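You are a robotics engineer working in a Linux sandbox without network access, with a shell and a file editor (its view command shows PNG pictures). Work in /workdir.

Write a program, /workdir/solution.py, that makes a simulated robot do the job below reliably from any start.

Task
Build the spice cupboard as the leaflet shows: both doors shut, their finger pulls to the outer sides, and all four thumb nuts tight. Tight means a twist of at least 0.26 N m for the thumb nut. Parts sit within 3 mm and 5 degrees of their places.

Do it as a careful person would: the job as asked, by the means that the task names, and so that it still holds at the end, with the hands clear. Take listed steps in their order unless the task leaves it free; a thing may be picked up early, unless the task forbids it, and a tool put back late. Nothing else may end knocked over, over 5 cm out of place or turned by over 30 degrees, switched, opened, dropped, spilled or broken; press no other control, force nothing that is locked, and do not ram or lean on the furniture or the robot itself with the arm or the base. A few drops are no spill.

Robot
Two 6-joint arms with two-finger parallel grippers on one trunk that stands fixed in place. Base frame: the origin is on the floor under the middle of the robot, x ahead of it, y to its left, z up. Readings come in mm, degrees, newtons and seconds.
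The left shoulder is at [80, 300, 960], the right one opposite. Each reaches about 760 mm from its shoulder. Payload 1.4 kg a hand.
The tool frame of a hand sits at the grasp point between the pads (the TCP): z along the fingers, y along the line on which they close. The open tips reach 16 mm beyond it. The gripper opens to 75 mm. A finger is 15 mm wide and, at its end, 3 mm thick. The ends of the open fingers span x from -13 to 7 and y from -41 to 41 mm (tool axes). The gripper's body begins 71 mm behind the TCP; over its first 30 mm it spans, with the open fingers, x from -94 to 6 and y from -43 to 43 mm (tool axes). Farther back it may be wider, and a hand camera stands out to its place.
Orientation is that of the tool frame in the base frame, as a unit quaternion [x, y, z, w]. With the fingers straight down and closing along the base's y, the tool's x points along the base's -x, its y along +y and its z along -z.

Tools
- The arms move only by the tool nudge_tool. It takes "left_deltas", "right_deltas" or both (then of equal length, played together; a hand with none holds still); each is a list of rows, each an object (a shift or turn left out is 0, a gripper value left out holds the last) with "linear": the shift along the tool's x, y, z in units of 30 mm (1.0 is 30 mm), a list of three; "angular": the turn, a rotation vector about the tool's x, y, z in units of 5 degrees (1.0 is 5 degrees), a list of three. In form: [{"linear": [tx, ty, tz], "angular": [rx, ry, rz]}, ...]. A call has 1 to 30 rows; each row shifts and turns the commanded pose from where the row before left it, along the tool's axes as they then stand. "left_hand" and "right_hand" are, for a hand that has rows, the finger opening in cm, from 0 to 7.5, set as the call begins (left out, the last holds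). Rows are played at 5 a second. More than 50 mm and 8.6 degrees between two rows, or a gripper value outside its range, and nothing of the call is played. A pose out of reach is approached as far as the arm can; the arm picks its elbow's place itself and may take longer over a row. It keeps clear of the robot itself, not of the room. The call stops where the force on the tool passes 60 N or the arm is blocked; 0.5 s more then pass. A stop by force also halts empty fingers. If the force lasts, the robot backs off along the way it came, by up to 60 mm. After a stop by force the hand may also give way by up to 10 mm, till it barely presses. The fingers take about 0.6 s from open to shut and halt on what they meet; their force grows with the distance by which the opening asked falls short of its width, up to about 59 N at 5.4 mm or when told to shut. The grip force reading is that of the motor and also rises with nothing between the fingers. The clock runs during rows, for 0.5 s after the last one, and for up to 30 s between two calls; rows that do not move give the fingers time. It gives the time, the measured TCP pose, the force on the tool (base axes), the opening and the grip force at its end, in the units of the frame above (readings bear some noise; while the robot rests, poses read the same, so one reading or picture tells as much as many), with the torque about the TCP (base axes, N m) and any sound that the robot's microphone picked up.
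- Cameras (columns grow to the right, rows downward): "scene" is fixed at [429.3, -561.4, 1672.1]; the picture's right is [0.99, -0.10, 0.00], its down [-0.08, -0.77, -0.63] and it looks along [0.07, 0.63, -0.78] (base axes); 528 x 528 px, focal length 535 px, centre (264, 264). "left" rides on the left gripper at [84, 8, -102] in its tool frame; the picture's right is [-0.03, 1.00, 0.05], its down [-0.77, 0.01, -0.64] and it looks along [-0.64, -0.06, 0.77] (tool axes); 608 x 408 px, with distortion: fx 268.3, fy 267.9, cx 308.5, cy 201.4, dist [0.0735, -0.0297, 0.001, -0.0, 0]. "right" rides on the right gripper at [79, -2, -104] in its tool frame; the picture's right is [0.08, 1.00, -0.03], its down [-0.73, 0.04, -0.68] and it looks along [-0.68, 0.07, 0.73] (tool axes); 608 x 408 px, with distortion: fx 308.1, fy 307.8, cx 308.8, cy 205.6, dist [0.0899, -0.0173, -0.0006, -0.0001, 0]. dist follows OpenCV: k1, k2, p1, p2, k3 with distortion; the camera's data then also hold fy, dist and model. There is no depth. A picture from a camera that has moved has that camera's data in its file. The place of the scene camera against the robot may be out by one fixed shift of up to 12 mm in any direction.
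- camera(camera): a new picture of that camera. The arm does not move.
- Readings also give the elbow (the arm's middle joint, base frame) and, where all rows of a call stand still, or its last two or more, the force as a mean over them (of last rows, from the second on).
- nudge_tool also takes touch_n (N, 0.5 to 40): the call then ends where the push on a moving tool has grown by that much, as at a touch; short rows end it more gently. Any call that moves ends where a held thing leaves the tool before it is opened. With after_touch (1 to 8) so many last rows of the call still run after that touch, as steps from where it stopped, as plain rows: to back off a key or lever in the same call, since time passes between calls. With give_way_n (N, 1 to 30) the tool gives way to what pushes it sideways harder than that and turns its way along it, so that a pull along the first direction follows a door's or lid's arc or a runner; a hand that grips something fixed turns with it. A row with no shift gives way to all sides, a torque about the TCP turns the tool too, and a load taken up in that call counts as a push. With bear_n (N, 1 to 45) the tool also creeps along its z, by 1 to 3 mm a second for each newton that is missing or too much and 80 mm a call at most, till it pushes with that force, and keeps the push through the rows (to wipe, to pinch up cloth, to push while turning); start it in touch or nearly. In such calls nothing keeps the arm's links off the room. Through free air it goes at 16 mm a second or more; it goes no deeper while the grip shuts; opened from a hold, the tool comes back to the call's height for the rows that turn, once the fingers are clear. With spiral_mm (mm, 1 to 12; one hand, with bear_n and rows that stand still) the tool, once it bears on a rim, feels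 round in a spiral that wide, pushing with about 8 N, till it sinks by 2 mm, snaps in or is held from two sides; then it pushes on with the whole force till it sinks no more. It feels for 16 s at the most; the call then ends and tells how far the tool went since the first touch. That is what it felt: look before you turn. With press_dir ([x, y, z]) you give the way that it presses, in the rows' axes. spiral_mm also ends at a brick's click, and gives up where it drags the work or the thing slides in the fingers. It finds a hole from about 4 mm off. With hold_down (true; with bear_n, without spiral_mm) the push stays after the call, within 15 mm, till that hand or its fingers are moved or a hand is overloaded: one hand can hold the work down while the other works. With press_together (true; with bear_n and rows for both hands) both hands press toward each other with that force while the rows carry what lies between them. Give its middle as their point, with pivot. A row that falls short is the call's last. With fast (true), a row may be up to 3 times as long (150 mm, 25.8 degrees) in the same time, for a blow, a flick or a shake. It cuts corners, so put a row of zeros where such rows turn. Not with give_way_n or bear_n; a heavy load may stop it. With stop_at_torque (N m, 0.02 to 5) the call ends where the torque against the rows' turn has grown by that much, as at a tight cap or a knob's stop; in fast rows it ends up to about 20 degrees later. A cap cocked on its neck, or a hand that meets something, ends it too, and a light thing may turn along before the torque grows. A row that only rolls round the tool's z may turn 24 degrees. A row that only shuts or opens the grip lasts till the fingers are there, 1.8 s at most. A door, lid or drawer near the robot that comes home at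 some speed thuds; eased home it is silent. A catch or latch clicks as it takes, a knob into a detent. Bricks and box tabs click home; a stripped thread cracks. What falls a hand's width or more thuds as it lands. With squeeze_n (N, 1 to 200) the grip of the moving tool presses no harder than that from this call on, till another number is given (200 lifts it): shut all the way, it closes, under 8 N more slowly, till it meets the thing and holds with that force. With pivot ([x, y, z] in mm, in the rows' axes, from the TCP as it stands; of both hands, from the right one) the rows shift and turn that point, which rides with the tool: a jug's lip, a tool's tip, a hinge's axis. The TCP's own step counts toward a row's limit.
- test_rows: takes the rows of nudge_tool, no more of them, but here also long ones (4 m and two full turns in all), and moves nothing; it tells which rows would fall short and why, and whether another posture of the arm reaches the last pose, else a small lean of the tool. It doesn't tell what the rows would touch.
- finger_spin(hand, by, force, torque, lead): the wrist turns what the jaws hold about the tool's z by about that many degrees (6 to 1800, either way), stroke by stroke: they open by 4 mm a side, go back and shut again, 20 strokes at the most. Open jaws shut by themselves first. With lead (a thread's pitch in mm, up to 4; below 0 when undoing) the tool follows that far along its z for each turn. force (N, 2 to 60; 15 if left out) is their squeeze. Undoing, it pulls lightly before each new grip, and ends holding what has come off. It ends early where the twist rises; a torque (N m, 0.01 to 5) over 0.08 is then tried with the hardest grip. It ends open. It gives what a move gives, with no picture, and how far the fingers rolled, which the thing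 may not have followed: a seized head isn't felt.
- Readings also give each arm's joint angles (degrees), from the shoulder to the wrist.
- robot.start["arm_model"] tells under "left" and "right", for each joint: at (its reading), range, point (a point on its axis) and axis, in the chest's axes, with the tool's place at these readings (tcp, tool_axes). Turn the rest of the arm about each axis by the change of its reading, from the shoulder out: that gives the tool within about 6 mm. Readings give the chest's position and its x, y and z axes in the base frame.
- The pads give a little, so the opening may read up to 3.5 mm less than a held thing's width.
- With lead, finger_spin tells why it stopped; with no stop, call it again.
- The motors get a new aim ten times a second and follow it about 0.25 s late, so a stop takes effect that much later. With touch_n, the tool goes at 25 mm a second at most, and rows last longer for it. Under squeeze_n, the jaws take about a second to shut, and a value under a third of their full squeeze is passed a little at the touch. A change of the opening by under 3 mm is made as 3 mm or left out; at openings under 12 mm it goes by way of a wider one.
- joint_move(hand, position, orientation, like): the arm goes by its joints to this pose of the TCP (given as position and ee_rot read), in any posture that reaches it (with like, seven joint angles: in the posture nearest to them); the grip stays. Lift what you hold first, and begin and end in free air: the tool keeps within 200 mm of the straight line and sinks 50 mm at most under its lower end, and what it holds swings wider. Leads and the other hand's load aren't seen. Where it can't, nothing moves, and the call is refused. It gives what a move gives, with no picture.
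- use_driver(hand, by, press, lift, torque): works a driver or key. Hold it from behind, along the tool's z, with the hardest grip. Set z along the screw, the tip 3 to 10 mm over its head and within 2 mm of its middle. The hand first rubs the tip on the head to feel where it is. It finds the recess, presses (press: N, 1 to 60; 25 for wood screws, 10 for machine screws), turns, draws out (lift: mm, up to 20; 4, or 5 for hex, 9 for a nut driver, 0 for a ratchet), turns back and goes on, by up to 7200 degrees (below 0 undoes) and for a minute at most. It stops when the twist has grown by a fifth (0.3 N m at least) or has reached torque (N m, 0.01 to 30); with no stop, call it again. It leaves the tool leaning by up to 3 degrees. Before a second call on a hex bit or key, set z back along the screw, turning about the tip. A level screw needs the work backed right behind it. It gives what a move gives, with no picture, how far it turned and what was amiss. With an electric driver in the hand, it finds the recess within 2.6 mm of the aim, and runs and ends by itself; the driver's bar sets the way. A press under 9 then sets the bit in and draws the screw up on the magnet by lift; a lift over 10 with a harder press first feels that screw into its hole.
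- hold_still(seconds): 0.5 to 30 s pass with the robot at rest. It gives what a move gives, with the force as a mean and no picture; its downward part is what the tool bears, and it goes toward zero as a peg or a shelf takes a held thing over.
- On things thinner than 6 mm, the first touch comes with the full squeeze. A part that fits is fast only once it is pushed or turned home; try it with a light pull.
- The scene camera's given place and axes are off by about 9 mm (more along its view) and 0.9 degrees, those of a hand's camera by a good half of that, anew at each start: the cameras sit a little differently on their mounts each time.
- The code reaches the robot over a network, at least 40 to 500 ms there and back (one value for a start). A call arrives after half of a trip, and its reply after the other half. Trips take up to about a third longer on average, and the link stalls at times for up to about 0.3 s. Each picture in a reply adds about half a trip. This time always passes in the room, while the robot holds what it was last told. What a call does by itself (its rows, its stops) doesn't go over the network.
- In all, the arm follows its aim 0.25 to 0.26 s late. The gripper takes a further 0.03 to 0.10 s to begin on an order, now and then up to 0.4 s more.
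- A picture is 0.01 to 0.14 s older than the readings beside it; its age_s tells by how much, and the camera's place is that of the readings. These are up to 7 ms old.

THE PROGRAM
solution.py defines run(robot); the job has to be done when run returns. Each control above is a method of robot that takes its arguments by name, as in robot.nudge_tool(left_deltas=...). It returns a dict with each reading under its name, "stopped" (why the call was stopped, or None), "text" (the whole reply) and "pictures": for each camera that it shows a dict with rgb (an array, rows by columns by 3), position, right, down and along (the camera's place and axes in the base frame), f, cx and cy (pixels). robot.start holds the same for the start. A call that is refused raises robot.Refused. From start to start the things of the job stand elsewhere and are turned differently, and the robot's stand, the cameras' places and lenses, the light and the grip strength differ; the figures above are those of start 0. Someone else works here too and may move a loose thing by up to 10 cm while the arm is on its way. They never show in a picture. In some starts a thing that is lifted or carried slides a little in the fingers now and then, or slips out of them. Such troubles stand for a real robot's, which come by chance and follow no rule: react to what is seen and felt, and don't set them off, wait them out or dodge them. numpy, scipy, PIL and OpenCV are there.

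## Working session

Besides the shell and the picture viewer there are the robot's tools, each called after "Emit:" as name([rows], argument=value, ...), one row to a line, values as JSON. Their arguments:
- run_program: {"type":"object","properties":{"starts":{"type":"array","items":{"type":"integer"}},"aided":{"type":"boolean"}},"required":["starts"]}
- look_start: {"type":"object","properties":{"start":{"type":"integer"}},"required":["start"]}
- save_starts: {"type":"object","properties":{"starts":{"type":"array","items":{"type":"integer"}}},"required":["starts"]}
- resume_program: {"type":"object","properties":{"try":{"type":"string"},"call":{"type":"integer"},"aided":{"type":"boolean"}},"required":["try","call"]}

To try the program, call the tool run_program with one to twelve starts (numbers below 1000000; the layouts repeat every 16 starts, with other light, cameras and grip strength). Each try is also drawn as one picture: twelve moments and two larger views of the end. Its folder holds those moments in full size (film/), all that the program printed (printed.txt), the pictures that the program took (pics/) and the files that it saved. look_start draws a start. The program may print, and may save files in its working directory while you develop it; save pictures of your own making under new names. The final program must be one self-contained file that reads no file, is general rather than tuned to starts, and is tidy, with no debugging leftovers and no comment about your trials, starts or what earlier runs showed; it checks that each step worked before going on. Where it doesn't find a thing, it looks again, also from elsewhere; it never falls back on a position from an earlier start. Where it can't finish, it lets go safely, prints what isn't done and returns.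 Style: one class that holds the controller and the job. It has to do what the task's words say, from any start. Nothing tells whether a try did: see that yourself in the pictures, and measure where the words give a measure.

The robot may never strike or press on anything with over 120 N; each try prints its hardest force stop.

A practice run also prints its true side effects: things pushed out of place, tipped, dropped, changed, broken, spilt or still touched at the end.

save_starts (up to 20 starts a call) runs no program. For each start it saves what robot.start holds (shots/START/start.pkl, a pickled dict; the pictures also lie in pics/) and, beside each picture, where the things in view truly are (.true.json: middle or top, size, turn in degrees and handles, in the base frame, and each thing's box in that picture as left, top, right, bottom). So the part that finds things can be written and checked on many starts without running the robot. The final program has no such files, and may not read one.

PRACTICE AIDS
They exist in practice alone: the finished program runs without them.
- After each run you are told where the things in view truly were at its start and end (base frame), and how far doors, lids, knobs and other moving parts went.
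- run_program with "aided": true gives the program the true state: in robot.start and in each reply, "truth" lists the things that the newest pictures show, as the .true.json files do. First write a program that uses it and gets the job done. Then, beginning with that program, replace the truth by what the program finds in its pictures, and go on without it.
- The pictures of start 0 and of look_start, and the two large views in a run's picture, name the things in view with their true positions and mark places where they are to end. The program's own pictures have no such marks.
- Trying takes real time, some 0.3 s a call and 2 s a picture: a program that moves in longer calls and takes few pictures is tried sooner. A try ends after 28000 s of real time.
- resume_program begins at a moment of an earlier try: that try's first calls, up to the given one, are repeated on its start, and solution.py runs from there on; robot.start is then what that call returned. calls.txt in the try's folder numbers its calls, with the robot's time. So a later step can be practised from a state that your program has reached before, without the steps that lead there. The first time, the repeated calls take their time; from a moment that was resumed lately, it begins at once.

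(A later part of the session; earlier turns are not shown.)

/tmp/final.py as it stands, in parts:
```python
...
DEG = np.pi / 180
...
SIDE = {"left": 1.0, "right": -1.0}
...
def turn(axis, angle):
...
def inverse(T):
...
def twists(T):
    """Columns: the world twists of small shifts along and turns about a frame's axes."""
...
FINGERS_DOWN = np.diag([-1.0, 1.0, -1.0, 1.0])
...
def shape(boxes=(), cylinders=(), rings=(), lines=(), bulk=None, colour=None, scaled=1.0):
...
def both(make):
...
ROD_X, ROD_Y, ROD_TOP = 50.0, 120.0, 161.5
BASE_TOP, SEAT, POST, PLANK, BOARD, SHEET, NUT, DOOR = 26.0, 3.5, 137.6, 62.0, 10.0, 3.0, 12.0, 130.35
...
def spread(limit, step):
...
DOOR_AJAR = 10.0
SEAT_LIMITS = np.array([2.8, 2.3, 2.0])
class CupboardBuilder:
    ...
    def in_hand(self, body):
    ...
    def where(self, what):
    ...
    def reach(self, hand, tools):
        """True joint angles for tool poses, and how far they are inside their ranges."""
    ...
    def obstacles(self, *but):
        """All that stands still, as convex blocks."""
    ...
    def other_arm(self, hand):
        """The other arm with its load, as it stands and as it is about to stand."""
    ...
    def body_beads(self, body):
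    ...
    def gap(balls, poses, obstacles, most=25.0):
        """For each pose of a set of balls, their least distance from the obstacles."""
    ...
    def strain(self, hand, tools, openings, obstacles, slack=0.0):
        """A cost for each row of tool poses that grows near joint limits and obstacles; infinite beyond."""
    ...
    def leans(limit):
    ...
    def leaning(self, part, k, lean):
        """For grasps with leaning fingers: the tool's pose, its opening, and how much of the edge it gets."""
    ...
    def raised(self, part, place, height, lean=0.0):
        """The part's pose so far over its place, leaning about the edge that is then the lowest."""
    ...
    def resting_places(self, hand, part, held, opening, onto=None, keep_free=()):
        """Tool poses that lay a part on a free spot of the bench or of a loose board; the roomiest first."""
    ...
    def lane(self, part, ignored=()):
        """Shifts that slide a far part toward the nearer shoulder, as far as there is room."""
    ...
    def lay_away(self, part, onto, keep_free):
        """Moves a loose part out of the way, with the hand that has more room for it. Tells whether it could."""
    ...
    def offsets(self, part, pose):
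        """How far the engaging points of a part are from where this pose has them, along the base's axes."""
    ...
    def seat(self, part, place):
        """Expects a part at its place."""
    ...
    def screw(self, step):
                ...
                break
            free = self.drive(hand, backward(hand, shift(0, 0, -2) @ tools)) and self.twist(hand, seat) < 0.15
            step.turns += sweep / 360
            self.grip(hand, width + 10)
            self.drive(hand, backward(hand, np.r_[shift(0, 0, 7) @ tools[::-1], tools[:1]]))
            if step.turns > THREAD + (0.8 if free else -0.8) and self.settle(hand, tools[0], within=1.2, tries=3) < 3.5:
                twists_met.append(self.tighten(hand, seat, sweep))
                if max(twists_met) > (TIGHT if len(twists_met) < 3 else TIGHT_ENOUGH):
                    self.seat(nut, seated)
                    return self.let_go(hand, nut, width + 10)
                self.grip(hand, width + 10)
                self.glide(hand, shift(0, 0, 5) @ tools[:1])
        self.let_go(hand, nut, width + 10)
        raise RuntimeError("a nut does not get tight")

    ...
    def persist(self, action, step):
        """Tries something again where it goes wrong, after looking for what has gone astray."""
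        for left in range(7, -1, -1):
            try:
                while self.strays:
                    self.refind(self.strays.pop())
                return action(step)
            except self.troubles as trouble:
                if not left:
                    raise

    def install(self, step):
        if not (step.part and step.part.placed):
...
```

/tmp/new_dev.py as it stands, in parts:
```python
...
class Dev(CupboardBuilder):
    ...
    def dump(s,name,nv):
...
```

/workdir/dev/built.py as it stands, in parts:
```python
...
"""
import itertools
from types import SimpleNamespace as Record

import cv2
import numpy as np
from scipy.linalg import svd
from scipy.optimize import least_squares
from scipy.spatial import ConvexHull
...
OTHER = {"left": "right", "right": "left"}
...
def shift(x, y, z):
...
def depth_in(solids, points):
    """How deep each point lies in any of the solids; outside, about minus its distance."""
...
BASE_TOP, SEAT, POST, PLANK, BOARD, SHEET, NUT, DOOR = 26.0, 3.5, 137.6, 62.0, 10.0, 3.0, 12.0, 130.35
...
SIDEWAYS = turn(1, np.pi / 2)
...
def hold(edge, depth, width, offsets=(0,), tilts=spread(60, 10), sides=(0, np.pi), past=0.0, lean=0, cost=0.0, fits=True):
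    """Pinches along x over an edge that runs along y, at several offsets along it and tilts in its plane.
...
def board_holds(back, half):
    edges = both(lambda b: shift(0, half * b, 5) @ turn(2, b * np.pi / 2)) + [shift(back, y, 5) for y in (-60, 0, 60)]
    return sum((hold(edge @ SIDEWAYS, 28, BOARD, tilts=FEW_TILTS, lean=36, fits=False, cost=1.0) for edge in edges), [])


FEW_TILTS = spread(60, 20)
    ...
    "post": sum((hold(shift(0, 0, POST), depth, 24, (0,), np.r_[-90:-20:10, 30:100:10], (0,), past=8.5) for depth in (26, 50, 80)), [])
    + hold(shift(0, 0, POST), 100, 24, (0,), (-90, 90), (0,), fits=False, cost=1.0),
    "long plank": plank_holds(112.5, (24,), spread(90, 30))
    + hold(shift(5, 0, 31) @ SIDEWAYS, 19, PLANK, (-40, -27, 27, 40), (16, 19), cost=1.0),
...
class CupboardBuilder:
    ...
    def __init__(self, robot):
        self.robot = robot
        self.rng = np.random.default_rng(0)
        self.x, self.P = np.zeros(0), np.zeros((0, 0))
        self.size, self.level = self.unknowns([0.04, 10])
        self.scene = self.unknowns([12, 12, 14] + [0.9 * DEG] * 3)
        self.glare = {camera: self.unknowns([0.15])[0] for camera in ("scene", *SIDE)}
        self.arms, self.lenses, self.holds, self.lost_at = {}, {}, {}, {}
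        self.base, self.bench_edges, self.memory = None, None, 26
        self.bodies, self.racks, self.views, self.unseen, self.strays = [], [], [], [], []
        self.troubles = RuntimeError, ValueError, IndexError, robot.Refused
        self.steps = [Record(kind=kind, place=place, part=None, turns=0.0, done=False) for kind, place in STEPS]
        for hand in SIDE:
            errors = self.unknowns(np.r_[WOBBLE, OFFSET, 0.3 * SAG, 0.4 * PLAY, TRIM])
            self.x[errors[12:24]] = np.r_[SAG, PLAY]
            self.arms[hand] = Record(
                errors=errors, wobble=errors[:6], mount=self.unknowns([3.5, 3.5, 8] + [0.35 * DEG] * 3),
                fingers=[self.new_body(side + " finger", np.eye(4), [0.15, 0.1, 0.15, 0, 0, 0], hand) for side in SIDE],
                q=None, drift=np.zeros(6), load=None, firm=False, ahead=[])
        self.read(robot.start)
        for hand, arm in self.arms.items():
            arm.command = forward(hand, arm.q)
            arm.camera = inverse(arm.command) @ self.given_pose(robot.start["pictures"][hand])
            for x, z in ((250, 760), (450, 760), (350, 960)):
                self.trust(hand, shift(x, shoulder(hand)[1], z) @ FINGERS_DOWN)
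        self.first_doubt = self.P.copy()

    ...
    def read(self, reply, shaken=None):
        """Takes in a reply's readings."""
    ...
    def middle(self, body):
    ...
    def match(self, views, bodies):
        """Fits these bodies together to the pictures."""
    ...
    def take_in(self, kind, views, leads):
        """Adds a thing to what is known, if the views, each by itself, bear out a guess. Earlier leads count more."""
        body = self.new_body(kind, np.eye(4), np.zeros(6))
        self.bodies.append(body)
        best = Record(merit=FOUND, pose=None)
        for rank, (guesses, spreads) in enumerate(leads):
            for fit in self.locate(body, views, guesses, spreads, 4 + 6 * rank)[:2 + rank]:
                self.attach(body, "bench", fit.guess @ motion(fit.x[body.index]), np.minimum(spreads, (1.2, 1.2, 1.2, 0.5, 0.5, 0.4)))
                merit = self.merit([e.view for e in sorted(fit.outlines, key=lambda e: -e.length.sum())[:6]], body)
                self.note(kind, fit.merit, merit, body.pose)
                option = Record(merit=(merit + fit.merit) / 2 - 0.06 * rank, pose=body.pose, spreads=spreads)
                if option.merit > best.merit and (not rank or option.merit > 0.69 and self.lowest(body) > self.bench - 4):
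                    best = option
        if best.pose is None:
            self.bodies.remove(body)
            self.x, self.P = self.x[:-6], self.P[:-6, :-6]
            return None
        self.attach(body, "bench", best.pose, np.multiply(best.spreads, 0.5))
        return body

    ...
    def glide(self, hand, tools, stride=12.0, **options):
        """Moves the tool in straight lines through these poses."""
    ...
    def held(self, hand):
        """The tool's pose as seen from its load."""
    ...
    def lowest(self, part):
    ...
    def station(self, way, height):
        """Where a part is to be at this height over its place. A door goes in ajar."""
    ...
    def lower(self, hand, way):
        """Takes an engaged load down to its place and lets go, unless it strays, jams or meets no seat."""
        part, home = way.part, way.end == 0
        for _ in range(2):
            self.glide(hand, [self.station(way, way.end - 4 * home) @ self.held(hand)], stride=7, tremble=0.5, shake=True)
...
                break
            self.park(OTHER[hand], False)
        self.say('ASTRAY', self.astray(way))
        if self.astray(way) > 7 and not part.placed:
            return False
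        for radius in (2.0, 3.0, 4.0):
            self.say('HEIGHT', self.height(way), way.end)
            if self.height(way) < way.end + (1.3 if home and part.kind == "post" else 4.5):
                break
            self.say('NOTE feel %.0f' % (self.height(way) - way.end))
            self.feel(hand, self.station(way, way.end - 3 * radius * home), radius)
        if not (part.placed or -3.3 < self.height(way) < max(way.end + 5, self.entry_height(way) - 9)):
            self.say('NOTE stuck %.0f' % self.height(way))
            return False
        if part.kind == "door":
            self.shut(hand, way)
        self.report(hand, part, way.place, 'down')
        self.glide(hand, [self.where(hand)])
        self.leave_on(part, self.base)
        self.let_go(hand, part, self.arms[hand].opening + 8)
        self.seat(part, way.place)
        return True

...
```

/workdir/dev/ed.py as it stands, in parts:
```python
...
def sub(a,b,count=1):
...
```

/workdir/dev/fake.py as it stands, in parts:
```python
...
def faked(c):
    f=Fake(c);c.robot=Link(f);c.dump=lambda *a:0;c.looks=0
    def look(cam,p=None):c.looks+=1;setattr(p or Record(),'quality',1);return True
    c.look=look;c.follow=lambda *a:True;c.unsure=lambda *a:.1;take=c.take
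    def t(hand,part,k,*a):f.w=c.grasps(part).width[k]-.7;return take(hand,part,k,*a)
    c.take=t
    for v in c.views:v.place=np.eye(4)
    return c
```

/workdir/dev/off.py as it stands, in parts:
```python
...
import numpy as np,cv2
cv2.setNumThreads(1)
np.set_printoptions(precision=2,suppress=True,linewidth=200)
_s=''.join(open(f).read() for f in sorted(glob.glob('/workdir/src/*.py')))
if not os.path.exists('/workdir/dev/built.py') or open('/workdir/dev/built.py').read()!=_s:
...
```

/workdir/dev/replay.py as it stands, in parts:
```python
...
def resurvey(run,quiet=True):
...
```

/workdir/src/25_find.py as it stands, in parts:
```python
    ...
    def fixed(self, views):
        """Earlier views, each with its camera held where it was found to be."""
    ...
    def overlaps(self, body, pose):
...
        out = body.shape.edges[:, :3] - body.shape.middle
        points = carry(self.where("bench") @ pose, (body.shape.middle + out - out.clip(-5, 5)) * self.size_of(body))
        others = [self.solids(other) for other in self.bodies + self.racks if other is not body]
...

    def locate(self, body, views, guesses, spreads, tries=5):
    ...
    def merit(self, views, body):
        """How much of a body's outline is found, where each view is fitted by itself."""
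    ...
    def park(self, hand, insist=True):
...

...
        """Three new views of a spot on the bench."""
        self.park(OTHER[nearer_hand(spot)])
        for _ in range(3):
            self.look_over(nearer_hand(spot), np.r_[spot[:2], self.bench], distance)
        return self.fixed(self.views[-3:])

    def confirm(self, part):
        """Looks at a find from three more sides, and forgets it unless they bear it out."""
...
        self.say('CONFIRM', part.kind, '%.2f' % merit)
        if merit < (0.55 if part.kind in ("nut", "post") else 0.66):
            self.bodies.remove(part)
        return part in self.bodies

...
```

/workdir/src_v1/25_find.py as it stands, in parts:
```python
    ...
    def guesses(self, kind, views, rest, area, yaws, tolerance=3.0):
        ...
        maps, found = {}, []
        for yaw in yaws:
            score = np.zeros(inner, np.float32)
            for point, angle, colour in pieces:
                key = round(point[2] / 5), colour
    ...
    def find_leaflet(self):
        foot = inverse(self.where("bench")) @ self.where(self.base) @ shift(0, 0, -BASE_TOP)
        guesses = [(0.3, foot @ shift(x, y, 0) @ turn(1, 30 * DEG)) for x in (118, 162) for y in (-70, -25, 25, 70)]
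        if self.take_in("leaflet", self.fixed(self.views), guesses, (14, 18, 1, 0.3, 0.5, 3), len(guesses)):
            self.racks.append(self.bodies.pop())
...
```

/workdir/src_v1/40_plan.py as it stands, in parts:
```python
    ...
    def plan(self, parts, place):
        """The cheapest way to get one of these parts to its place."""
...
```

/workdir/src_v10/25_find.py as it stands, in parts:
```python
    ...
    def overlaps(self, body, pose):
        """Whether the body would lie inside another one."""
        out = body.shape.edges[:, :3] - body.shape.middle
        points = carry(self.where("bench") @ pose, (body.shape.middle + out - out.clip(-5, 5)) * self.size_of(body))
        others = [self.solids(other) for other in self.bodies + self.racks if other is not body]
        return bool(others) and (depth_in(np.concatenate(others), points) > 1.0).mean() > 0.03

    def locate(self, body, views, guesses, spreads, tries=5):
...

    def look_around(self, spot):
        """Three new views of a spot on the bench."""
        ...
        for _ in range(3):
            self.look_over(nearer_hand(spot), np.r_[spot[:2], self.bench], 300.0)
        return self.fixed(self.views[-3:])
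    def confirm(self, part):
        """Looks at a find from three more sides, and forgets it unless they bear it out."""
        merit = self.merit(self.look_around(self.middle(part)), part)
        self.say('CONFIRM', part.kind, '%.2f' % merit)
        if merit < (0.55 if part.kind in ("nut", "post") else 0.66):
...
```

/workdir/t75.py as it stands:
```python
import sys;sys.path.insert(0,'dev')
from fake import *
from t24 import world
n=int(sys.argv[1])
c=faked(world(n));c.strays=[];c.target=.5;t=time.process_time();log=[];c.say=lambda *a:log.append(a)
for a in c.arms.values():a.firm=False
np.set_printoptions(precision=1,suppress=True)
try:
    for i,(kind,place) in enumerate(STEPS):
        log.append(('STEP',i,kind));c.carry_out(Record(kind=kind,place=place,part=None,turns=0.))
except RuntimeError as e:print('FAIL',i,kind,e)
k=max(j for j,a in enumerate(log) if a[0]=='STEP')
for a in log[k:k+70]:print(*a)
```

View /workdir/v/a.png

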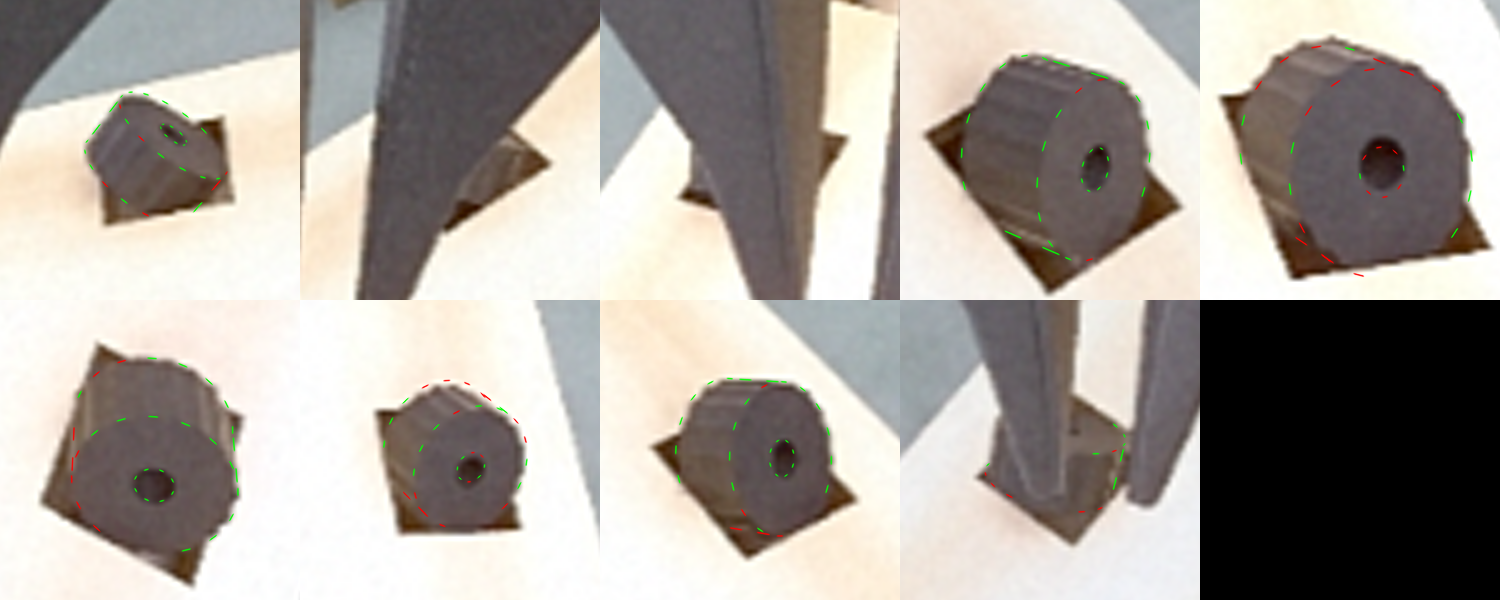

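```bash
cd /workdir && cat > e1.py <<'E'
import sys;sys.path.insert(0,'dev')
from ed import *
sub('''fits=False, cost=1.0)
    + hold(shift(12.5, 0, NUT / 2) @ SIDEWAYS, 8, NUT, tilts=(0,), lean=12, fits=False, cost=2.5),
''','''fits=False, cost=1.0),
''')
sub('''        """Whether the body would lie inside another one."""
''','''        """Whether the body would lie inside another one. A nut may dip into a socket of the post rack."""
''')
sub('''        return bool(others) and (depth_in(np.concatenate(others), points) > 1.0).mean() > 0.03
''','''        allowed = 0.45 if body.kind == "nut" else 0.03
        return bool(others) and (depth_in(np.concatenate(others), points) > 1.0).mean() > allowed
''')
sub('''    def look_around(self, spot):''','''    def look_around(self, spot, distance=300.0):''')
sub('''np.r_[spot[:2], self.bench], 300.0)''','''np.r_[spot[:2], self.bench], distance)''')
sub('''        merit = self.merit(self.look_around(self.middle(part)), part)
''','''        merit = self.merit(self.look_around(self.middle(part), 230.0 if part.kind == "nut" else 300.0), part)
''')
sub('''        self.glide(hand, [self.station(way, way.end - 4 * home) @ self.held(hand)], stride=7, tremble=0.5, shake=True)
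''','''        for _ in range(2):
            self.glide(hand, [self.station(way, way.end - 4 * home) @ self.held(hand)], stride=7, tremble=0.5, shake=True)
            if "other arm" not in self.reply["text"]:
                break
            self.park(OTHER[hand], False)
''')
E
python e1.py; python t73.py 026_145 nut 450,-300 1160,1162,1164,1166,1168,1170 1166,1168,1170,1160,1172,1174 1172,1174,1176,1160,1166,1168 886,888,890,892,894,896 892,894,896,886,888,890; sed -n '/def park/,/def find_base/p' src/25_find.py; grep -a "other arm" runs/026_start159/log.txt | head -1 | cut -c1-400; grep -ah "^  !" runs/02[56]*/log.txt | sed 's/[0-9.]\+/N/g' | cut -c1-170 | sort | uniq -c | sort -rn | head
```

```text
[1164 2682s cpu2] locate nut 0.46/0.24 [ 624. -237.    0.]
[1164 2682s cpu2] locate nut 0.44/0.23 [ 439. -389.   23.]
[1164 2682s cpu3] locate nut 0.72/0.49 [ 417. -140.    9.]
[1164 2682s cpu3] locate nut 0.70/0.39 [ 624. -251.   14.]
[1164 2682s cpu3] locate nut 0.65/0.33 [ 634. -251.   10.]
1160,1162,1164,1166,1168,1170 1.8s None
[1170 2690s cpu4] locate nut 0.47/0.35 [ 445. -398.   23.]
[1170 2690s cpu4] locate nut 0.46/0.30 [ 465. -342.   23.]
[1170 2690s cpu5] locate nut 0.87/0.66 [ 466. -337.   24.]
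[1170 2690s cpu5] locate nut 0.85/0.63 [ 466. -337.   24.]
[1170 2690s cpu5] locate nut 0.67/0.32 [ 482. -151.   20.]
1166,1168,1170,1160,1172,1174 1.8s (array([ 466.12, -341.87,  755.33]), array([-0.03, -0.75,  0.66]), np.float64(0.56181242452677))
   0 right 1.1493097252886928 12 0.0 8.0s
   2 right 0.829309725288693 12 0.0 8.1s
   4 right 0.5625518165316348 11 0.0 8.1s
   7 right 0.4271283069573989 6 0.0 8.1s
[1176 2697s cpu13] locate nut 0.56/0.32 [ 463. -343.   23.]
[1176 2697s cpu13] locate nut 0.46/0.30 [ 478. -282.   24.]
[1176 2697s cpu13] locate nut 0.77/0.53 [ 463. -339.   27.]
[1176 2697s cpu13] locate nut 0.74/0.45 [ 339. -367.   23.]
[1176 2697s cpu13] locate nut 0.71/0.45 [ 466. -338.   21.]
1172,1174,1176,1160,1166,1168 2.0s None
[890 2064s cpu15] locate nut 0.50/0.31 [ 464. -342.   23.]
[890 2064s cpu15] locate nut 0.48/0.33 [ 631. -248.    1.]
[890 2064s cpu15] locate nut 0.88/0.62 [ 467. -336.   21.]
[890 2064s cpu15] locate nut 0.66/0.31 [ 448. -140.   13.]
[890 2064s cpu16] locate nut 0.66/0.31 [416. -93.  36.]
886,888,890,892,894,896 1.9s None
[896 2071s cpu17] locate nut 0.40/0.21 [ 437. -388.   23.]
[896 2071s cpu17] locate nut 0.39/0.27 [ 623. -236.    0.]
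[896 2071s cpu18] locate nut 0.66/0.35 [ 415. -138.   18.]
[896 2071s cpu18] locate nut 0.59/0.31 [ 433. -118.   13.]
[896 2071s cpu18] locate nut 0.58/0.34 [ 415. -110.   19.]
892,894,896,886,888,890 1.8s None
    def park(self, hand, insist=True):
        tool = shift(215, 400 * SIDE[hand], 1030) @ turn(2, 30 * DEG * SIDE[hand]) @ turn(1, -15 * DEG) @ FINGERS_DOWN
        goal = backward(hand, tool)
        if effort(goal, self.joints(hand)) > 30 and not self.arms[hand].load:
            self.travel(hand, goal, insist=insist)

    def find_base(self):
  ! 178 None ['right hand out of reach, approached as far as the arm can: row 22 (row 22: the arm would meet the other arm; short by 5.0 mm and 1.0 degrees)']
     12   ! N stopped in row N (left hand): the held thing left the tool; the commanded pose is now the measured one ['stopped in row N (left hand): the held thing left the tool;
      4   ! N stopped in row N (right hand): the held thing left the tool; the commanded pose is now the measured one ['stopped in row N (right hand): the held thing left the too
      4   ! N None ['right hand out of reach, approached as far as the arm can: row N (row N: the arm would meet the other arm; short by N mm and N degrees)']
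```

```bash
cd /workdir && env | grep -i "thread"; cat > e1.py <<'E'
import sys;sys.path.insert(0,'dev')
from ed import *
sub('''                if option.merit > best.merit and (not rank or option.merit > 0.69 and self.lowest(body) > self.bench - 4):
''','''                sound = (kind == "nut" or option.merit > 0.69) and self.lowest(body) > self.bench - 4
                if option.merit > best.merit and (sound or not rank):
''')
sub('''import itertools
from types import SimpleNamespace as Record

''','''import itertools
import os
from types import SimpleNamespace as Record

os.environ.setdefault("OPENBLAS_NUM_THREADS", "1")  # The matrices are too small to gain from more threads.

''')
sub('''        self.robot = robot
''','''        cv2.setNumThreads(1)
        self.robot = robot
''')
E
python e1.py; cat > wrap.py <<'E'
"""wrap long source lines inside brackets; the AST stays the same"""
import glob,ast,tokenize,io,re
for p in sorted(glob.glob('src/*.py')):
    s=open(p).read();pre='' if p[4]in'01' else 'class A:\n';tree=ast.dump(ast.parse(pre+s));skip=set()
    while True:
        L=(pre+s).split('\n');long=[i for i,l in enumerate(L) if len(l)>120 and l not in skip and not re.match(r'\s*self\.(say|report|note)',l)]
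        if not long:break
        i=long[0];l=L[i];stack=[];opts=[];prev=None
        for t in tokenize.generate_tokens(io.StringIO(pre+s).readline):
            if t.start[0]==i+1 and stack and prev.end[0]==i+1:
                kind=0 if t.string=='for' else 1 if t.string in('if','and','or') else 2 if prev.string==',' else 3 if t.string in('+','-','@','*','/','&') and l[t.end[1]]==' ' else None
                c=t.start[1];n=stack[-1]+len(l)-c
                if kind is not None and c<=121 and n<=120 and c>stack[-1]+8:opts.append((len(stack)*40+kind*9+abs(c-n)*.25,c,stack[-1]))
            if t.type==tokenize.OP and t.string in'([{':stack.append(t.end[1])
            elif t.type==tokenize.OP and t.string in')]}':stack.pop()
            prev=t
            if t.start[0]>i+1:break
        if not opts or min(opts)[2]>62:skip.add(l);print('LEFT',p,i+1-bool(pre),'\n'+l);continue
        _,c,ind=min(opts);L[i]=l[:c].rstrip()+'\n'+' '*ind+l[c:];print(L[i]);s='\n'.join(L)[len(pre):]
    assert ast.dump(ast.parse(pre+s))==tree;open(p,'w').write(s)
E
cp src/* src_v10/; python wrap.py
```

```text
    points = np.array(list(itertools.product(*map(np.linspace, low, high,
                                                  1 + np.ceil((high - low) / spacing).astype(int)))))
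LEFT src/05_shapes.py 155 
    grid = [((0, -179, z), (0, 179, z)) for z in (86.5, 165, 244)] + [((0, y, 8), (0, y, 244)) for y in (-89.5, 0, 89.5)]
         "door": (90, 83, 76, 68, 30, 15, -15, -30, -68, -76, -83),
         **dict.fromkeys(("shelf", "top"), (0, 8, 16, -8, -16)),
def hold(edge, depth, width, offsets=(0,), tilts=spread(60, 10),
         sides=(0, np.pi), past=0.0, lean=0, cost=0.0, fits=True):
    return (sum(over, [])
            + hold(shift(0, half, 31) @ turn(0, -np.pi / 2), 20, 10, (0,), FEW_TILTS, fits=False, cost=half / 60)
    "post": sum((hold(shift(0, 0, POST), depth, 24, (0,), np.r_[-90:-20:10, 30:100:10], (0,), past=8.5)
                 for depth in (26, 50, 80)), [])
    + sum(both(lambda b: hold(shift(0, 58.75 * b, 65) @ turn(0, -b * np.pi / 2),
                              22, 4, (-35, 35), FEW_TILTS, lean=54, fits=False)), [])
LEFT src/07_holds.py 82 
    return [("long plank", shift(ROD_X, 0, z))] + both(lambda b: ("short plank", shift(0, -ROD_Y * b, z) @ turn(2, np.pi / 2)))
        body = Record(number=len(self.x), kind=kind, placed=False, slot=None,
                      shape=SHAPES[kind], index=self.unknowns(np.zeros(6)))
LEFT src/10_state.py 82 
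        return "held" if self.in_hand(part) else "placed" if part.placed else "racked" if part.parent in self.racks else "loose"
LEFT src/10_state.py 86 
        M = twists(inverse(body.pose) if self.in_hand(body) else np.eye(4)) * np.r_[spreads[:3], np.multiply(spreads[3:], DEG)]
        return Record(camera=camera, given=self.given_pose(picture),
                      rgb=rgb.astype(np.uint8), grain=grain, colours=colours,
            columns.append((probed[:, 0], span, vague, A.reshape(len(rows), 2, -1),
                            body.shape.labels[which] + 1000 * number))
        return Record(x=x, P=P, outlines=outlines, extent=length.sum(),
                      quality=length @ met / length.sum(), support=share @ (met - 0.4))
LEFT src/25_find.py 69 
                score, cells = np.zeros(inner, np.float32), np.round(carry(turn(2, yaw), points) / CELL).astype(int) + pad
        return [(score, shift(*area[0] + (CELL * i, CELL * j), 0) @ turn(2, yaw) @ rest)
                for score, i, j, yaw, rest in found]
                self.attach(body, "bench", fit.guess @ motion(fit.x[body.index]),
                            np.minimum(spreads, (1.2, 1.2, 1.2, 0.5, 0.5, 0.4)))
LEFT src/25_find.py 188 
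        foot, views = inverse(self.where("bench")) @ self.where(self.base) @ shift(0, 0, -BASE_TOP), self.fixed(self.views)
        guesses = {kind: self.guesses(kind, views, [rest], area, heading(foot) + spread(18, 1.5) * DEG, 4.0)
                   for kind in LEAFLETS}
LEFT src/25_find.py 269 
        """Goes through all views a few more times, the most telling first, and keeps the outcome that fits them best."""
        swing, slope, roll, far = self.rng.uniform((-1.5, slopes[0] * DEG, -1, 0.85),
                                                   (1.5, slopes[1] * DEG, 1, 1.4), (2500, 4)).T
                                   for spot, distance in ((spots.mean(0), 230), (spots[0], 210),
                                                          (spots[-1], 210), (spots.mean(0), 330))])
            tool = shift(340, y * SIDE[hand],
                         1020) @ turn(2, swing * DEG * SIDE[hand]) @ turn(1, -10 * DEG) @ FINGERS_DOWN
LEFT src/25_find.py 376 
                "base", views, [shift(0, 0, z)], np.array([[380, -200], [750, 400]]), np.arange(-36, 37, 4) * DEG, 6)[:30]]
        self.unseen = [block(box((200, 1500), 1500, (0, 945)), np.eye(4)),
                       block(box((680, 1500), 1500, (0, 1000)), np.eye(4))]
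        footprints = [tips[:, :2] for body in self.bodies + self.racks if body.kind not in LEAFLETS
                      for _, tips in self.blocks(body)]
        spots = carry(self.where(self.base),
                      [(x, y, 0) for x, y in sorted(SEARCH_SPOTS, key=lambda p: -p[1] * LIES.get(kind, 0))])
                self.accept(self.match_widely(views, racked + [rack], rack.index,
                                              np.array([10, 10, 0, 0, 0, 3 * DEG]) * far))
        least = np.minimum(least, self.gap(self.hand_beads(hand, opening),
                                           inverse(frames[1]) @ frames[6], own[:1], most))
            onward[hand] = np.minimum(onward[hand],
                                      np.where(pairs, onward[OTHER[hand]], np.inf).min(1) + PASS_COST + g.cost / 2)
LEFT src/40_plan.py 101 
        """The cheapest way to take one of these parts, given each grasp's onward cost. With slack it may brush things."""
LEFT src/40_plan.py 108 
            sure = total[k] < np.inf and self.leaning(part, k, leans[k])[2] > 5 and all(b.parent is not part for b in self.bodies)
        cost, leans, ends = self.placings(hand, part, place, twins @ self.held(hand),
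                                          np.full(len(twins), self.arms[hand].opening), 1.5)
        x, y, z, yaw, axis, tilt = self.rng.uniform((300, -110, 960, -np.pi, -np.pi, 0),
                                                    (470, 110, 1140, np.pi, np.pi, 1.5), (count, 6)).T
                row[k] = self.gap(balls, inverse(tool) @ g.tools[k],
                                  self.hand_blocks(giver, np.eye(4), own + 10), 6.0) > 5
                    and self.clearance(taker, taking[i], g.width[k] + 12,
                                       self.arm_blocks(giver, giving[i, 0], opening)).min() > 3):
LEFT src/50_job.py 56 
        T, steps, around, ways = self.where(hand), np.linspace(6, 60, 10), self.obstacles(part) + self.other_arm(hand), []
            q, room = self.reach(hand, np.r_[tipped, tipped[-1]
                                             @ shift(steps * np.sin(slant), 0, -steps * np.cos(slant))])
            merit = np.cumsum((gap - wanted).clip(None, 0) + own.clip(None, 0)
                              * (opening < 60) + room.clip(None, 0) / DEG)
        poses = self.where(onto or "bench") @ shift(x, y, BOARD * self.scale * bool(onto)
                                                    + 3 - low) @ turn(2, yaw) @ rests
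        top = T @ shift(0, 0, part.shape.bulk[0, 1, 2] * self.scale
                        + 3) @ turn(2, np.pi * (T[:3, 0] @ lane[-1, :3, 3] > 0))
LEFT src/50_job.py 165 
            tools = lane[:, None] @ top @ turn(2, askew) @ turn(1, -leans) @ turn(2, roll) @ FINGERS_DOWN @ shift(0, 0, -16)
            cost = self.strain(hand, tried, np.zeros(len(tried)),
                               self.obstacles(part)).reshape(len(lane), -1) + leans ** 2 + askew ** 2
                options.append((len(self.resting_places(hand, part, g.tools[plan.k], g.width[plan.k], onto, keep_free)),
                                plan))
        needed = [block(box(45, 25, 5) + part.shape.bounds * self.scale, T)
                  for T in self.lane(part, others) @ self.where(part)]
            if self.gap(self.body_beads(other), self.where(other)[None],
                        needed)[0] < 0 and self.lay_away(other, board, needed):
        self.make_way(hand, [above, tool(entry), tool((entry + way.end) / 2),
                             tool(way.end), tool(way.end) @ shift(0, 0, -60)])
            self.glide(hand, [self.station(way, entry - 9) @ aside @ self.held(hand)],
                       stride=2.5, tremble=0.5, shake=True)
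            self.glide(hand, inward @ home @ shift(0, (-DOOR_AJAR, 6), -1)
                       @ self.held(hand), stride=2, tremble=0.6, shake=True)
            self.glide(hand, [self.station(way, way.end - 4 * home) @ self.held(hand)],
                       stride=7, tremble=0.5, shake=True)
            costs = np.where(self.passable(part, hand, [self.held(hand)], [arm.opening])[0],
                             onward[OTHER[hand]], np.inf)
            off = np.abs(self.offsets(part, self.raised(part, place, 0)).mean(0)
                         / SEAT_LIMITS).max() if seen else np.inf
                    options.append((worth * min(end - first - 2, 23) / (1 + g.cost[k]),
                                    hand, tools[first + spare:end - spare]))
```

```bash
cd /workdir && cat > e1.py <<'E'
import sys;sys.path.insert(0,'dev')
from ed import *
sub('''    points = np.array(list(itertools.product(*map(np.linspace, low, high,
                                                  1 + np.ceil((high - low) / spacing).astype(int)))))
''','''    counts = 1 + np.ceil((high - low) / spacing).astype(int)
    points = np.array(list(itertools.product(*map(np.linspace, low, high, counts))))
''')
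sub('''for z in (86.5, 165, 244)] + [((0, y, 8)''','''for z in (86.5, 165, 244)]
    grid += [((0, y, 8)''')
sub('''    return [("long plank", shift(ROD_X, 0, z))] + both(lambda b: ("short plank", shift(0, -ROD_Y * b, z) @ turn(2, np.pi / 2)))
''','''    ends = both(lambda b: ("short plank", shift(0, -ROD_Y * b, z) @ turn(2, np.pi / 2)))
    return [("long plank", shift(ROD_X, 0, z))] + ends
''')
sub('''        return "held" if self.in_hand(part) else "placed" if part.placed''','''        if self.in_hand(part):
            return "held"
        return "placed" if part.placed''')
sub('''        M = twists(inverse(body.pose) if self.in_hand(body) else np.eye(4)) * np.r_''','''        axes = inverse(body.pose) if self.in_hand(body) else np.eye(4)
        M = twists(axes) * np.r_''')
sub('''                score, cells = np.zeros(inner, np.float32), np.round(''','''                score = np.zeros(inner, np.float32)
                cells = np.round(''')
sub('''        foot, views = inverse(self.where("bench")) @ self.where(self.base) @ shift(0, 0, -BASE_TOP), self.fixed(self.views)
''','''        foot = inverse(self.where("bench")) @ self.where(self.base) @ shift(0, 0, -BASE_TOP)
        views = self.fixed(self.views)
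''')
sub("and keeps the outcome that fits them best.","and keeps the outcome that fits best.")
sub('''            tool = shift(340, y * SIDE[hand],
                         1020) @ turn(2, swing * DEG * SIDE[hand]) @ turn(1, -10 * DEG) @ FINGERS_DOWN
''','''            facing = turn(2, swing * DEG * SIDE[hand]) @ turn(1, -10 * DEG) @ FINGERS_DOWN
            tool = shift(340, y * SIDE[hand], 1020) @ facing
''')
sub("given each grasp's onward cost. With slack it may brush things.","given the onward costs. With slack it may brush things.")
sub('''            sure = total[k] < np.inf and self.leaning(part, k, leans[k])[2] > 5 and all(b.parent is not part for b in self.bodies)
''','''            bare = all(body.parent is not part for body in self.bodies)
            sure = bare and total[k] < np.inf and self.leaning(part, k, leans[k])[2] > 5
''')
sub('''        T, steps, around, ways = self.where(hand), np.linspace(6, 60, 10), self.obstacles(part) + self.other_arm(hand), []
''','''        T, steps, ways = self.where(hand), np.linspace(6, 60, 10), []
        around = self.obstacles(part) + self.other_arm(hand)
''')
sub('''            q, room = self.reach(hand, np.r_[tipped, tipped[-1]
                                             @ shift(steps * np.sin(slant), 0, -steps * np.cos(slant))])
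''','''            away = tipped[-1] @ shift(steps * np.sin(slant), 0, -steps * np.cos(slant))
            q, room = self.reach(hand, np.r_[tipped, away])
''')
sub('''            merit = np.cumsum((gap - wanted).clip(None, 0) + own.clip(None, 0)
                              * (opening < 60) + room.clip(None, 0) / DEG)
''','''            merit = np.minimum([gap - wanted, own * (opening < 60), room / DEG], 0).sum(0).cumsum()
''')
sub('''        poses = self.where(onto or "bench") @ shift(x, y, BOARD * self.scale * bool(onto)
                                                    + 3 - low) @ turn(2, yaw) @ rests
''','''        z = BOARD * self.scale * bool(onto) + 3 - low
        poses = self.where(onto or "bench") @ shift(x, y, z) @ turn(2, yaw) @ rests
''')
sub('''        top = T @ shift(0, 0, part.shape.bulk[0, 1, 2] * self.scale
                        + 3) @ turn(2, np.pi * (T[:3, 0] @ lane[-1, :3, 3] > 0))
''','''        outward = turn(2, np.pi * (T[:3, 0] @ lane[-1, :3, 3] > 0))
        top = T @ shift(0, 0, part.shape.bulk[0, 1, 2] * self.scale + 3) @ outward
''')
sub('''            tools = lane[:, None] @ top @ turn(2, askew) @ turn(1, -leans) @ turn(2, roll) @ FINGERS_DOWN @ shift(0, 0, -16)
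''','''            facing = turn(2, askew) @ turn(1, -leans) @ turn(2, roll) @ FINGERS_DOWN
            tools = lane[:, None] @ top @ facing @ shift(0, 0, -16)
''')
sub('''            cost = self.strain(hand, tried, np.zeros(len(tried)),
                               self.obstacles(part)).reshape(len(lane), -1) + leans ** 2 + askew ** 2
''','''            strain = self.strain(hand, tried, np.zeros(len(tried)), self.obstacles(part))
            cost = strain.reshape(len(lane), -1) + leans ** 2 + askew ** 2
''')
sub('''                options.append((len(self.resting_places(hand, part, g.tools[plan.k], g.width[plan.k], onto, keep_free)),
                                plan))
''','''                places = self.resting_places(hand, part, g.tools[plan.k], g.width[plan.k], onto, keep_free)
                options.append((len(places), plan))
''')
sub('''            if self.gap(self.body_beads(other), self.where(other)[None],
                        needed)[0] < 0 and self.lay_away(other, board, needed):
''','''            in_the_way = self.gap(self.body_beads(other), self.where(other)[None], needed)[0] < 0
            if in_the_way and self.lay_away(other, board, needed):
''')
sub('''            self.glide(hand, inward @ home @ shift(0, (-DOOR_AJAR, 6), -1)
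                       @ self.held(hand), stride=2, tremble=0.6, shake=True)
''','''            poses = inward @ home @ shift(0, (-DOOR_AJAR, 6), -1)
            self.glide(hand, poses @ self.held(hand), stride=2, tremble=0.6, shake=True)
''')
sub('''            off = np.abs(self.offsets(part, self.raised(part, place, 0)).mean(0)
                         / SEAT_LIMITS).max() if seen else np.inf
''','''            offset = self.offsets(part, self.raised(part, place, 0)).mean(0)
            off = np.abs(offset / SEAT_LIMITS).max() if seen else np.inf
''')
E
python e1.py; sed -n '/def find_base/,/def survey/p' src/25_find.py; sed -n '/^def beads/,/^def /p' src/0*.py; grep -n "SEAT_LIMITS =" -B1 src/*; python build.py final /tmp/final.py; grep -n "#" /tmp/final.py | grep -v -- "-----"
```

```text
    def find_base(self):
        """Finds the base with its rods while the arms' errors are still unknown."""
        self.base = self.new_body("base", np.eye(4), np.zeros(6))
        self.base.placed = True
        for y, swing, hand in [(y, swing, hand) for y, swing in ((200, -12), (120, -30), (330, 10)) for hand in SIDE]:
            facing = turn(2, swing * DEG * SIDE[hand]) @ turn(1, -10 * DEG) @ FINGERS_DOWN
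            tool = shift(340, y * SIDE[hand], 1020) @ facing
            self.travel(hand, self.reach(hand, tool)[0], AJAR)
            self.look(hand)
            views = self.views[-1:]
            eye = (inverse(self.where("bench")) @ self.camera_frame(views[0])[0])[:3, 3]
            guesses = [g for z in np.linspace(-50, 50, 5) + BASE_TOP for g in self.guesses(
                "base", views, [shift(0, 0, z)], np.array([[380, -200], [750, 400]]), np.arange(-36, 37, 4) * DEG, 6)[:30]]
            for _, T in guesses:
                T[:3, 3] = eye + (T[:3, 3] - eye) * (BASE_TOP - eye[2]) / (T[2, 3] - eye[2])
            self.bodies = [self.base]
            fits = self.locate(self.base, views, sorted(guesses, key=lambda g: -g[0]), (25, 25, 0.3, 0.1, 0.1, 4))
            if fits and fits[0].merit > 0.66 and self.accept(fits[0]):
                self.base.pose = fits[0].guess
                return hand
            self.bodies = []
            self.park(hand)
        raise RuntimeError("the base was not found")

    def survey(self):
def beads(b, radius, spacing):
    """Balls (middle, radius) that line a box from inside."""
    inset = np.minimum(radius, (b[1] - b[0]) / 2)
    low, high = b[0] + inset, b[1] - inset
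    counts = 1 + np.ceil((high - low) / spacing).astype(int)
    points = np.array(list(itertools.product(*map(np.linspace, low, high, counts))))
    points = points[((points == low) | (points == high)).any(1)]
    return np.c_[points, np.full(len(points), radius)]


def hull_planes(points):
src/07_holds.py-99-DOOR_AJAR = 10.0
src/07_holds.py:100:SEAT_LIMITS = np.array([2.8, 2.3, 2.0])
undefined, unused set() {'__init__'} lines 2322 long 1 123
12:os.environ.setdefault("OPENBLAS_NUM_THREADS", "1")  # The matrices are too small to gain from more threads.
98:# How far the joints lie from their readings. The trim moves the tool as a shifted and turned shoulder would.
268:# Each part is drawn as it sits in the cupboard (x to the back, y to the left), with its origin
269:# underneath. All sizes are scaled by one factor, which is measured.
302:# What the slots of each rack are cut for, and how it stands there.
309:# How many turns about the upright leave a thing the same.
338:# The gripper in the tool frame. A finger is drawn with its pad at y = 0 and its back toward +y.
380:# How loose things rest on the bench, the usual way first, and how exact a first guess is (mm and degrees).
385:# A fallen part may lie rolled over by so many degrees, and with one end or both on something so high.
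455:# A nut starts this far over its seat and sinks 1 mm a turn. The twist to be read (N m) allows for the joints' friction.
488:# How far a part may have moved unnoticed (mm and degrees), and how much better a picture must then fit.
```

```bash
cd /workdir && cat > e1.py <<'E'
import sys;sys.path.insert(0,'dev')
from ed import *
sub('''            guesses = [g for z in np.linspace(-50, 50, 5) + BASE_TOP for g in self.guesses(
                "base", views, [shift(0, 0, z)], np.array([[380, -200], [750, 400]]), np.arange(-36, 37, 4) * DEG, 6)[:30]]
''','''            area, yaws = np.array([[380, -200], [750, 400]]), spread(36, 4) * DEG
            guesses = [guess for z in np.linspace(-50, 50, 5) + BASE_TOP
                       for guess in self.guesses("base", views, [shift(0, 0, z)], area, yaws, 6)[:30]]
''')
sub('''                if not left:
                    raise
''','''                if not left:
                    raise
                print(f"Trying again, as {trouble}.")
''')
sub('''                    self.seat(nut, seated)
                    return self.let_go''','''                    print(f"A nut is tight: its twist read {max(twists_met):.2f} N m.")
                    self.seat(nut, seated)
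                    return self.let_go''')
E
python e1.py; python build.py final /tmp/final.py; python -c "import sys;sys.path.insert(0,'dev');import off"; (timeout 280 python t37.py 0 > v/o1 2>&1 & (timeout 100 python t34.py 026_141; timeout 170 python t37.py 10) > v/o2 2>&1; wait); tail -n 7 v/o1 v/o2 | cut -c1-250
```

```text
undefined, unused set() {'__init__'} lines 2325 long 0 120
==> v/o1 <==
A nut is tight: its twist read 0.60 N m.
A nut is tight: its twist read 0.60 N m.
A nut is tight: its twist read 0.80 N m.
A nut is tight: its twist read 0.60 N m.
0 cpu 169 sim 2324 calls 919 looks 342 [] 13 [('l', 82.5, 40), ('r', 60.0, 80), ('l', 150.0, 20), ('r', 90.0, 60)]

==> v/o2 <==
Trying again, as the post does not go in.
Trying again, as the post does not go in.
Trying again, as the post does not go in.
Trying again, as the post does not go in.
Trying again, as the post does not go in.
FAIL 3 post the post does not go in
10 cpu 132 sim 2824 calls 816 looks 405 ['the post does not go in', 'the post does not go in', 'the post does not go in', 'the post does not go in', 'the post does not go in', 'the post does not go in', 'the post does not go in', 'the post does not g
```

```bash
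cd /workdir && head -5 v/o2 | cut -c1-300; grep -q "c.height=" dev/fake.py || sed -i 's/^    c.take=t$/    c.take=t;H=c.height;c.height=lambda w:max(0,H(w))/' dev/fake.py; cat > t77.py <<'E'
import sys;sys.path.insert(0,'dev')
from replay import *
c=resurvey('026_start141');print([(b.kind,*c.middle(b).round()) for b in c.bodies if b.kind in('nut','top','rail','track','shelf','base')],len(c.bodies),c.scale)
E
sed 's/enumerate(STEPS)/enumerate(STEPS[:8])/; s/log\[k:k+70\]/[a for a in log[k:] if a[0] in("STEP","DRAG","PLAN","SET DOWN","TROUBLE")][:9]/; s/except RuntimeError as e:print(.FAIL.,i,kind,e)/except Exception as e:print("FAIL",i,kind,traceback.format_exc()[-700:])/' t75.py > t78.py; (timeout 200 python t78.py 10 > v/o1 2>&1 & timeout 200 python t77.py > v/o2 2>&1; wait); tail -n 26 v/o1 v/o2 | sed 's/np.float64//g' | cut -c1-420
```

```text
026_141 58s ('leaflet 98', 152, -5, 5) 0.961 nuts 4 racks 4
Trying again, as the post does not go in.
Trying again, as the post does not go in.
Trying again, as the post does not go in.
Trying again, as the post does not go in.
==> v/o1 <==
FAIL 7 track "/workdir/dev/built.py", line 2172, in mount
    onward = self.fetch(kind, place)
  File "/workdir/dev/built.py", line 2034, in fetch
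    if plan.sure or plan.part.parent != "bench" or not (left and self.make_room(plan.part, onward)):
                                                                 ~~~~~~~~~~~~~~^^^^^^^^^^^^^^^^^^^
  File "/workdir/dev/built.py", line 2022, in make_room
    self.drag(part, lane)
    ~~~~~~~~~^^^^^^^^^^^^
  File "/workdir/dev/built.py", line 1992, in drag
    self.refind(part)
    ~~~~~~~~~~~^^^^^^
  File "/workdir/dev/built.py", line 1426, in refind
    self.lost_at[part.kind] = [spot]
    ^^^^^^^^^^^^
AttributeError: 'Dev' object has no attribute 'lost_at'

STEP 7 track
SET DOWN left 90 26 19.297637939453125
PLAN rail left 2.758040461635194 45 -24.0
SET DOWN left 91 15 20.65594482421875
DRAG [-79.8   4.9   0. ] [48. 42. 42. 42. 36. 36. 30. 30. 30.]

==> v/o2 <==
[('base', (497.0), (58.0), (822.0)), ('shelf', (303.0), (-39.0), (744.0)), ('top', (691.0), (-284.0), (764.0)), ('rail', (667.0), (434.0), (745.0)), ('track', (520.0), (395.0), (736.0)), ('nut', (372.0), (-275.0), (759.0)), ('nut', (359.0), (-194.0), (759.0)), ('nut', (362.0), (-334.0), (759.0)), ('nut', (377.0), (-393.0), (758.0))] 21 0.9609973746424182
```

```bash
cd /workdir && python build.py final && python -c "import solution" && rm -rf __pycache__ && grep -c "truth\|pickle\|open(" solution.py; mkdir -p src_v11 && cp src/* src_v11/ && cp solution.py final_v1.py; find runs/026_* -name '*.pkl' -not -path '*start145*' -delete; rm -rf runs/025_*/pics runs/026_*/pics; du -sh runs
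```

```text
undefined, unused set() {'__init__'} lines 2325 long 0 120
0
943M	runs
```

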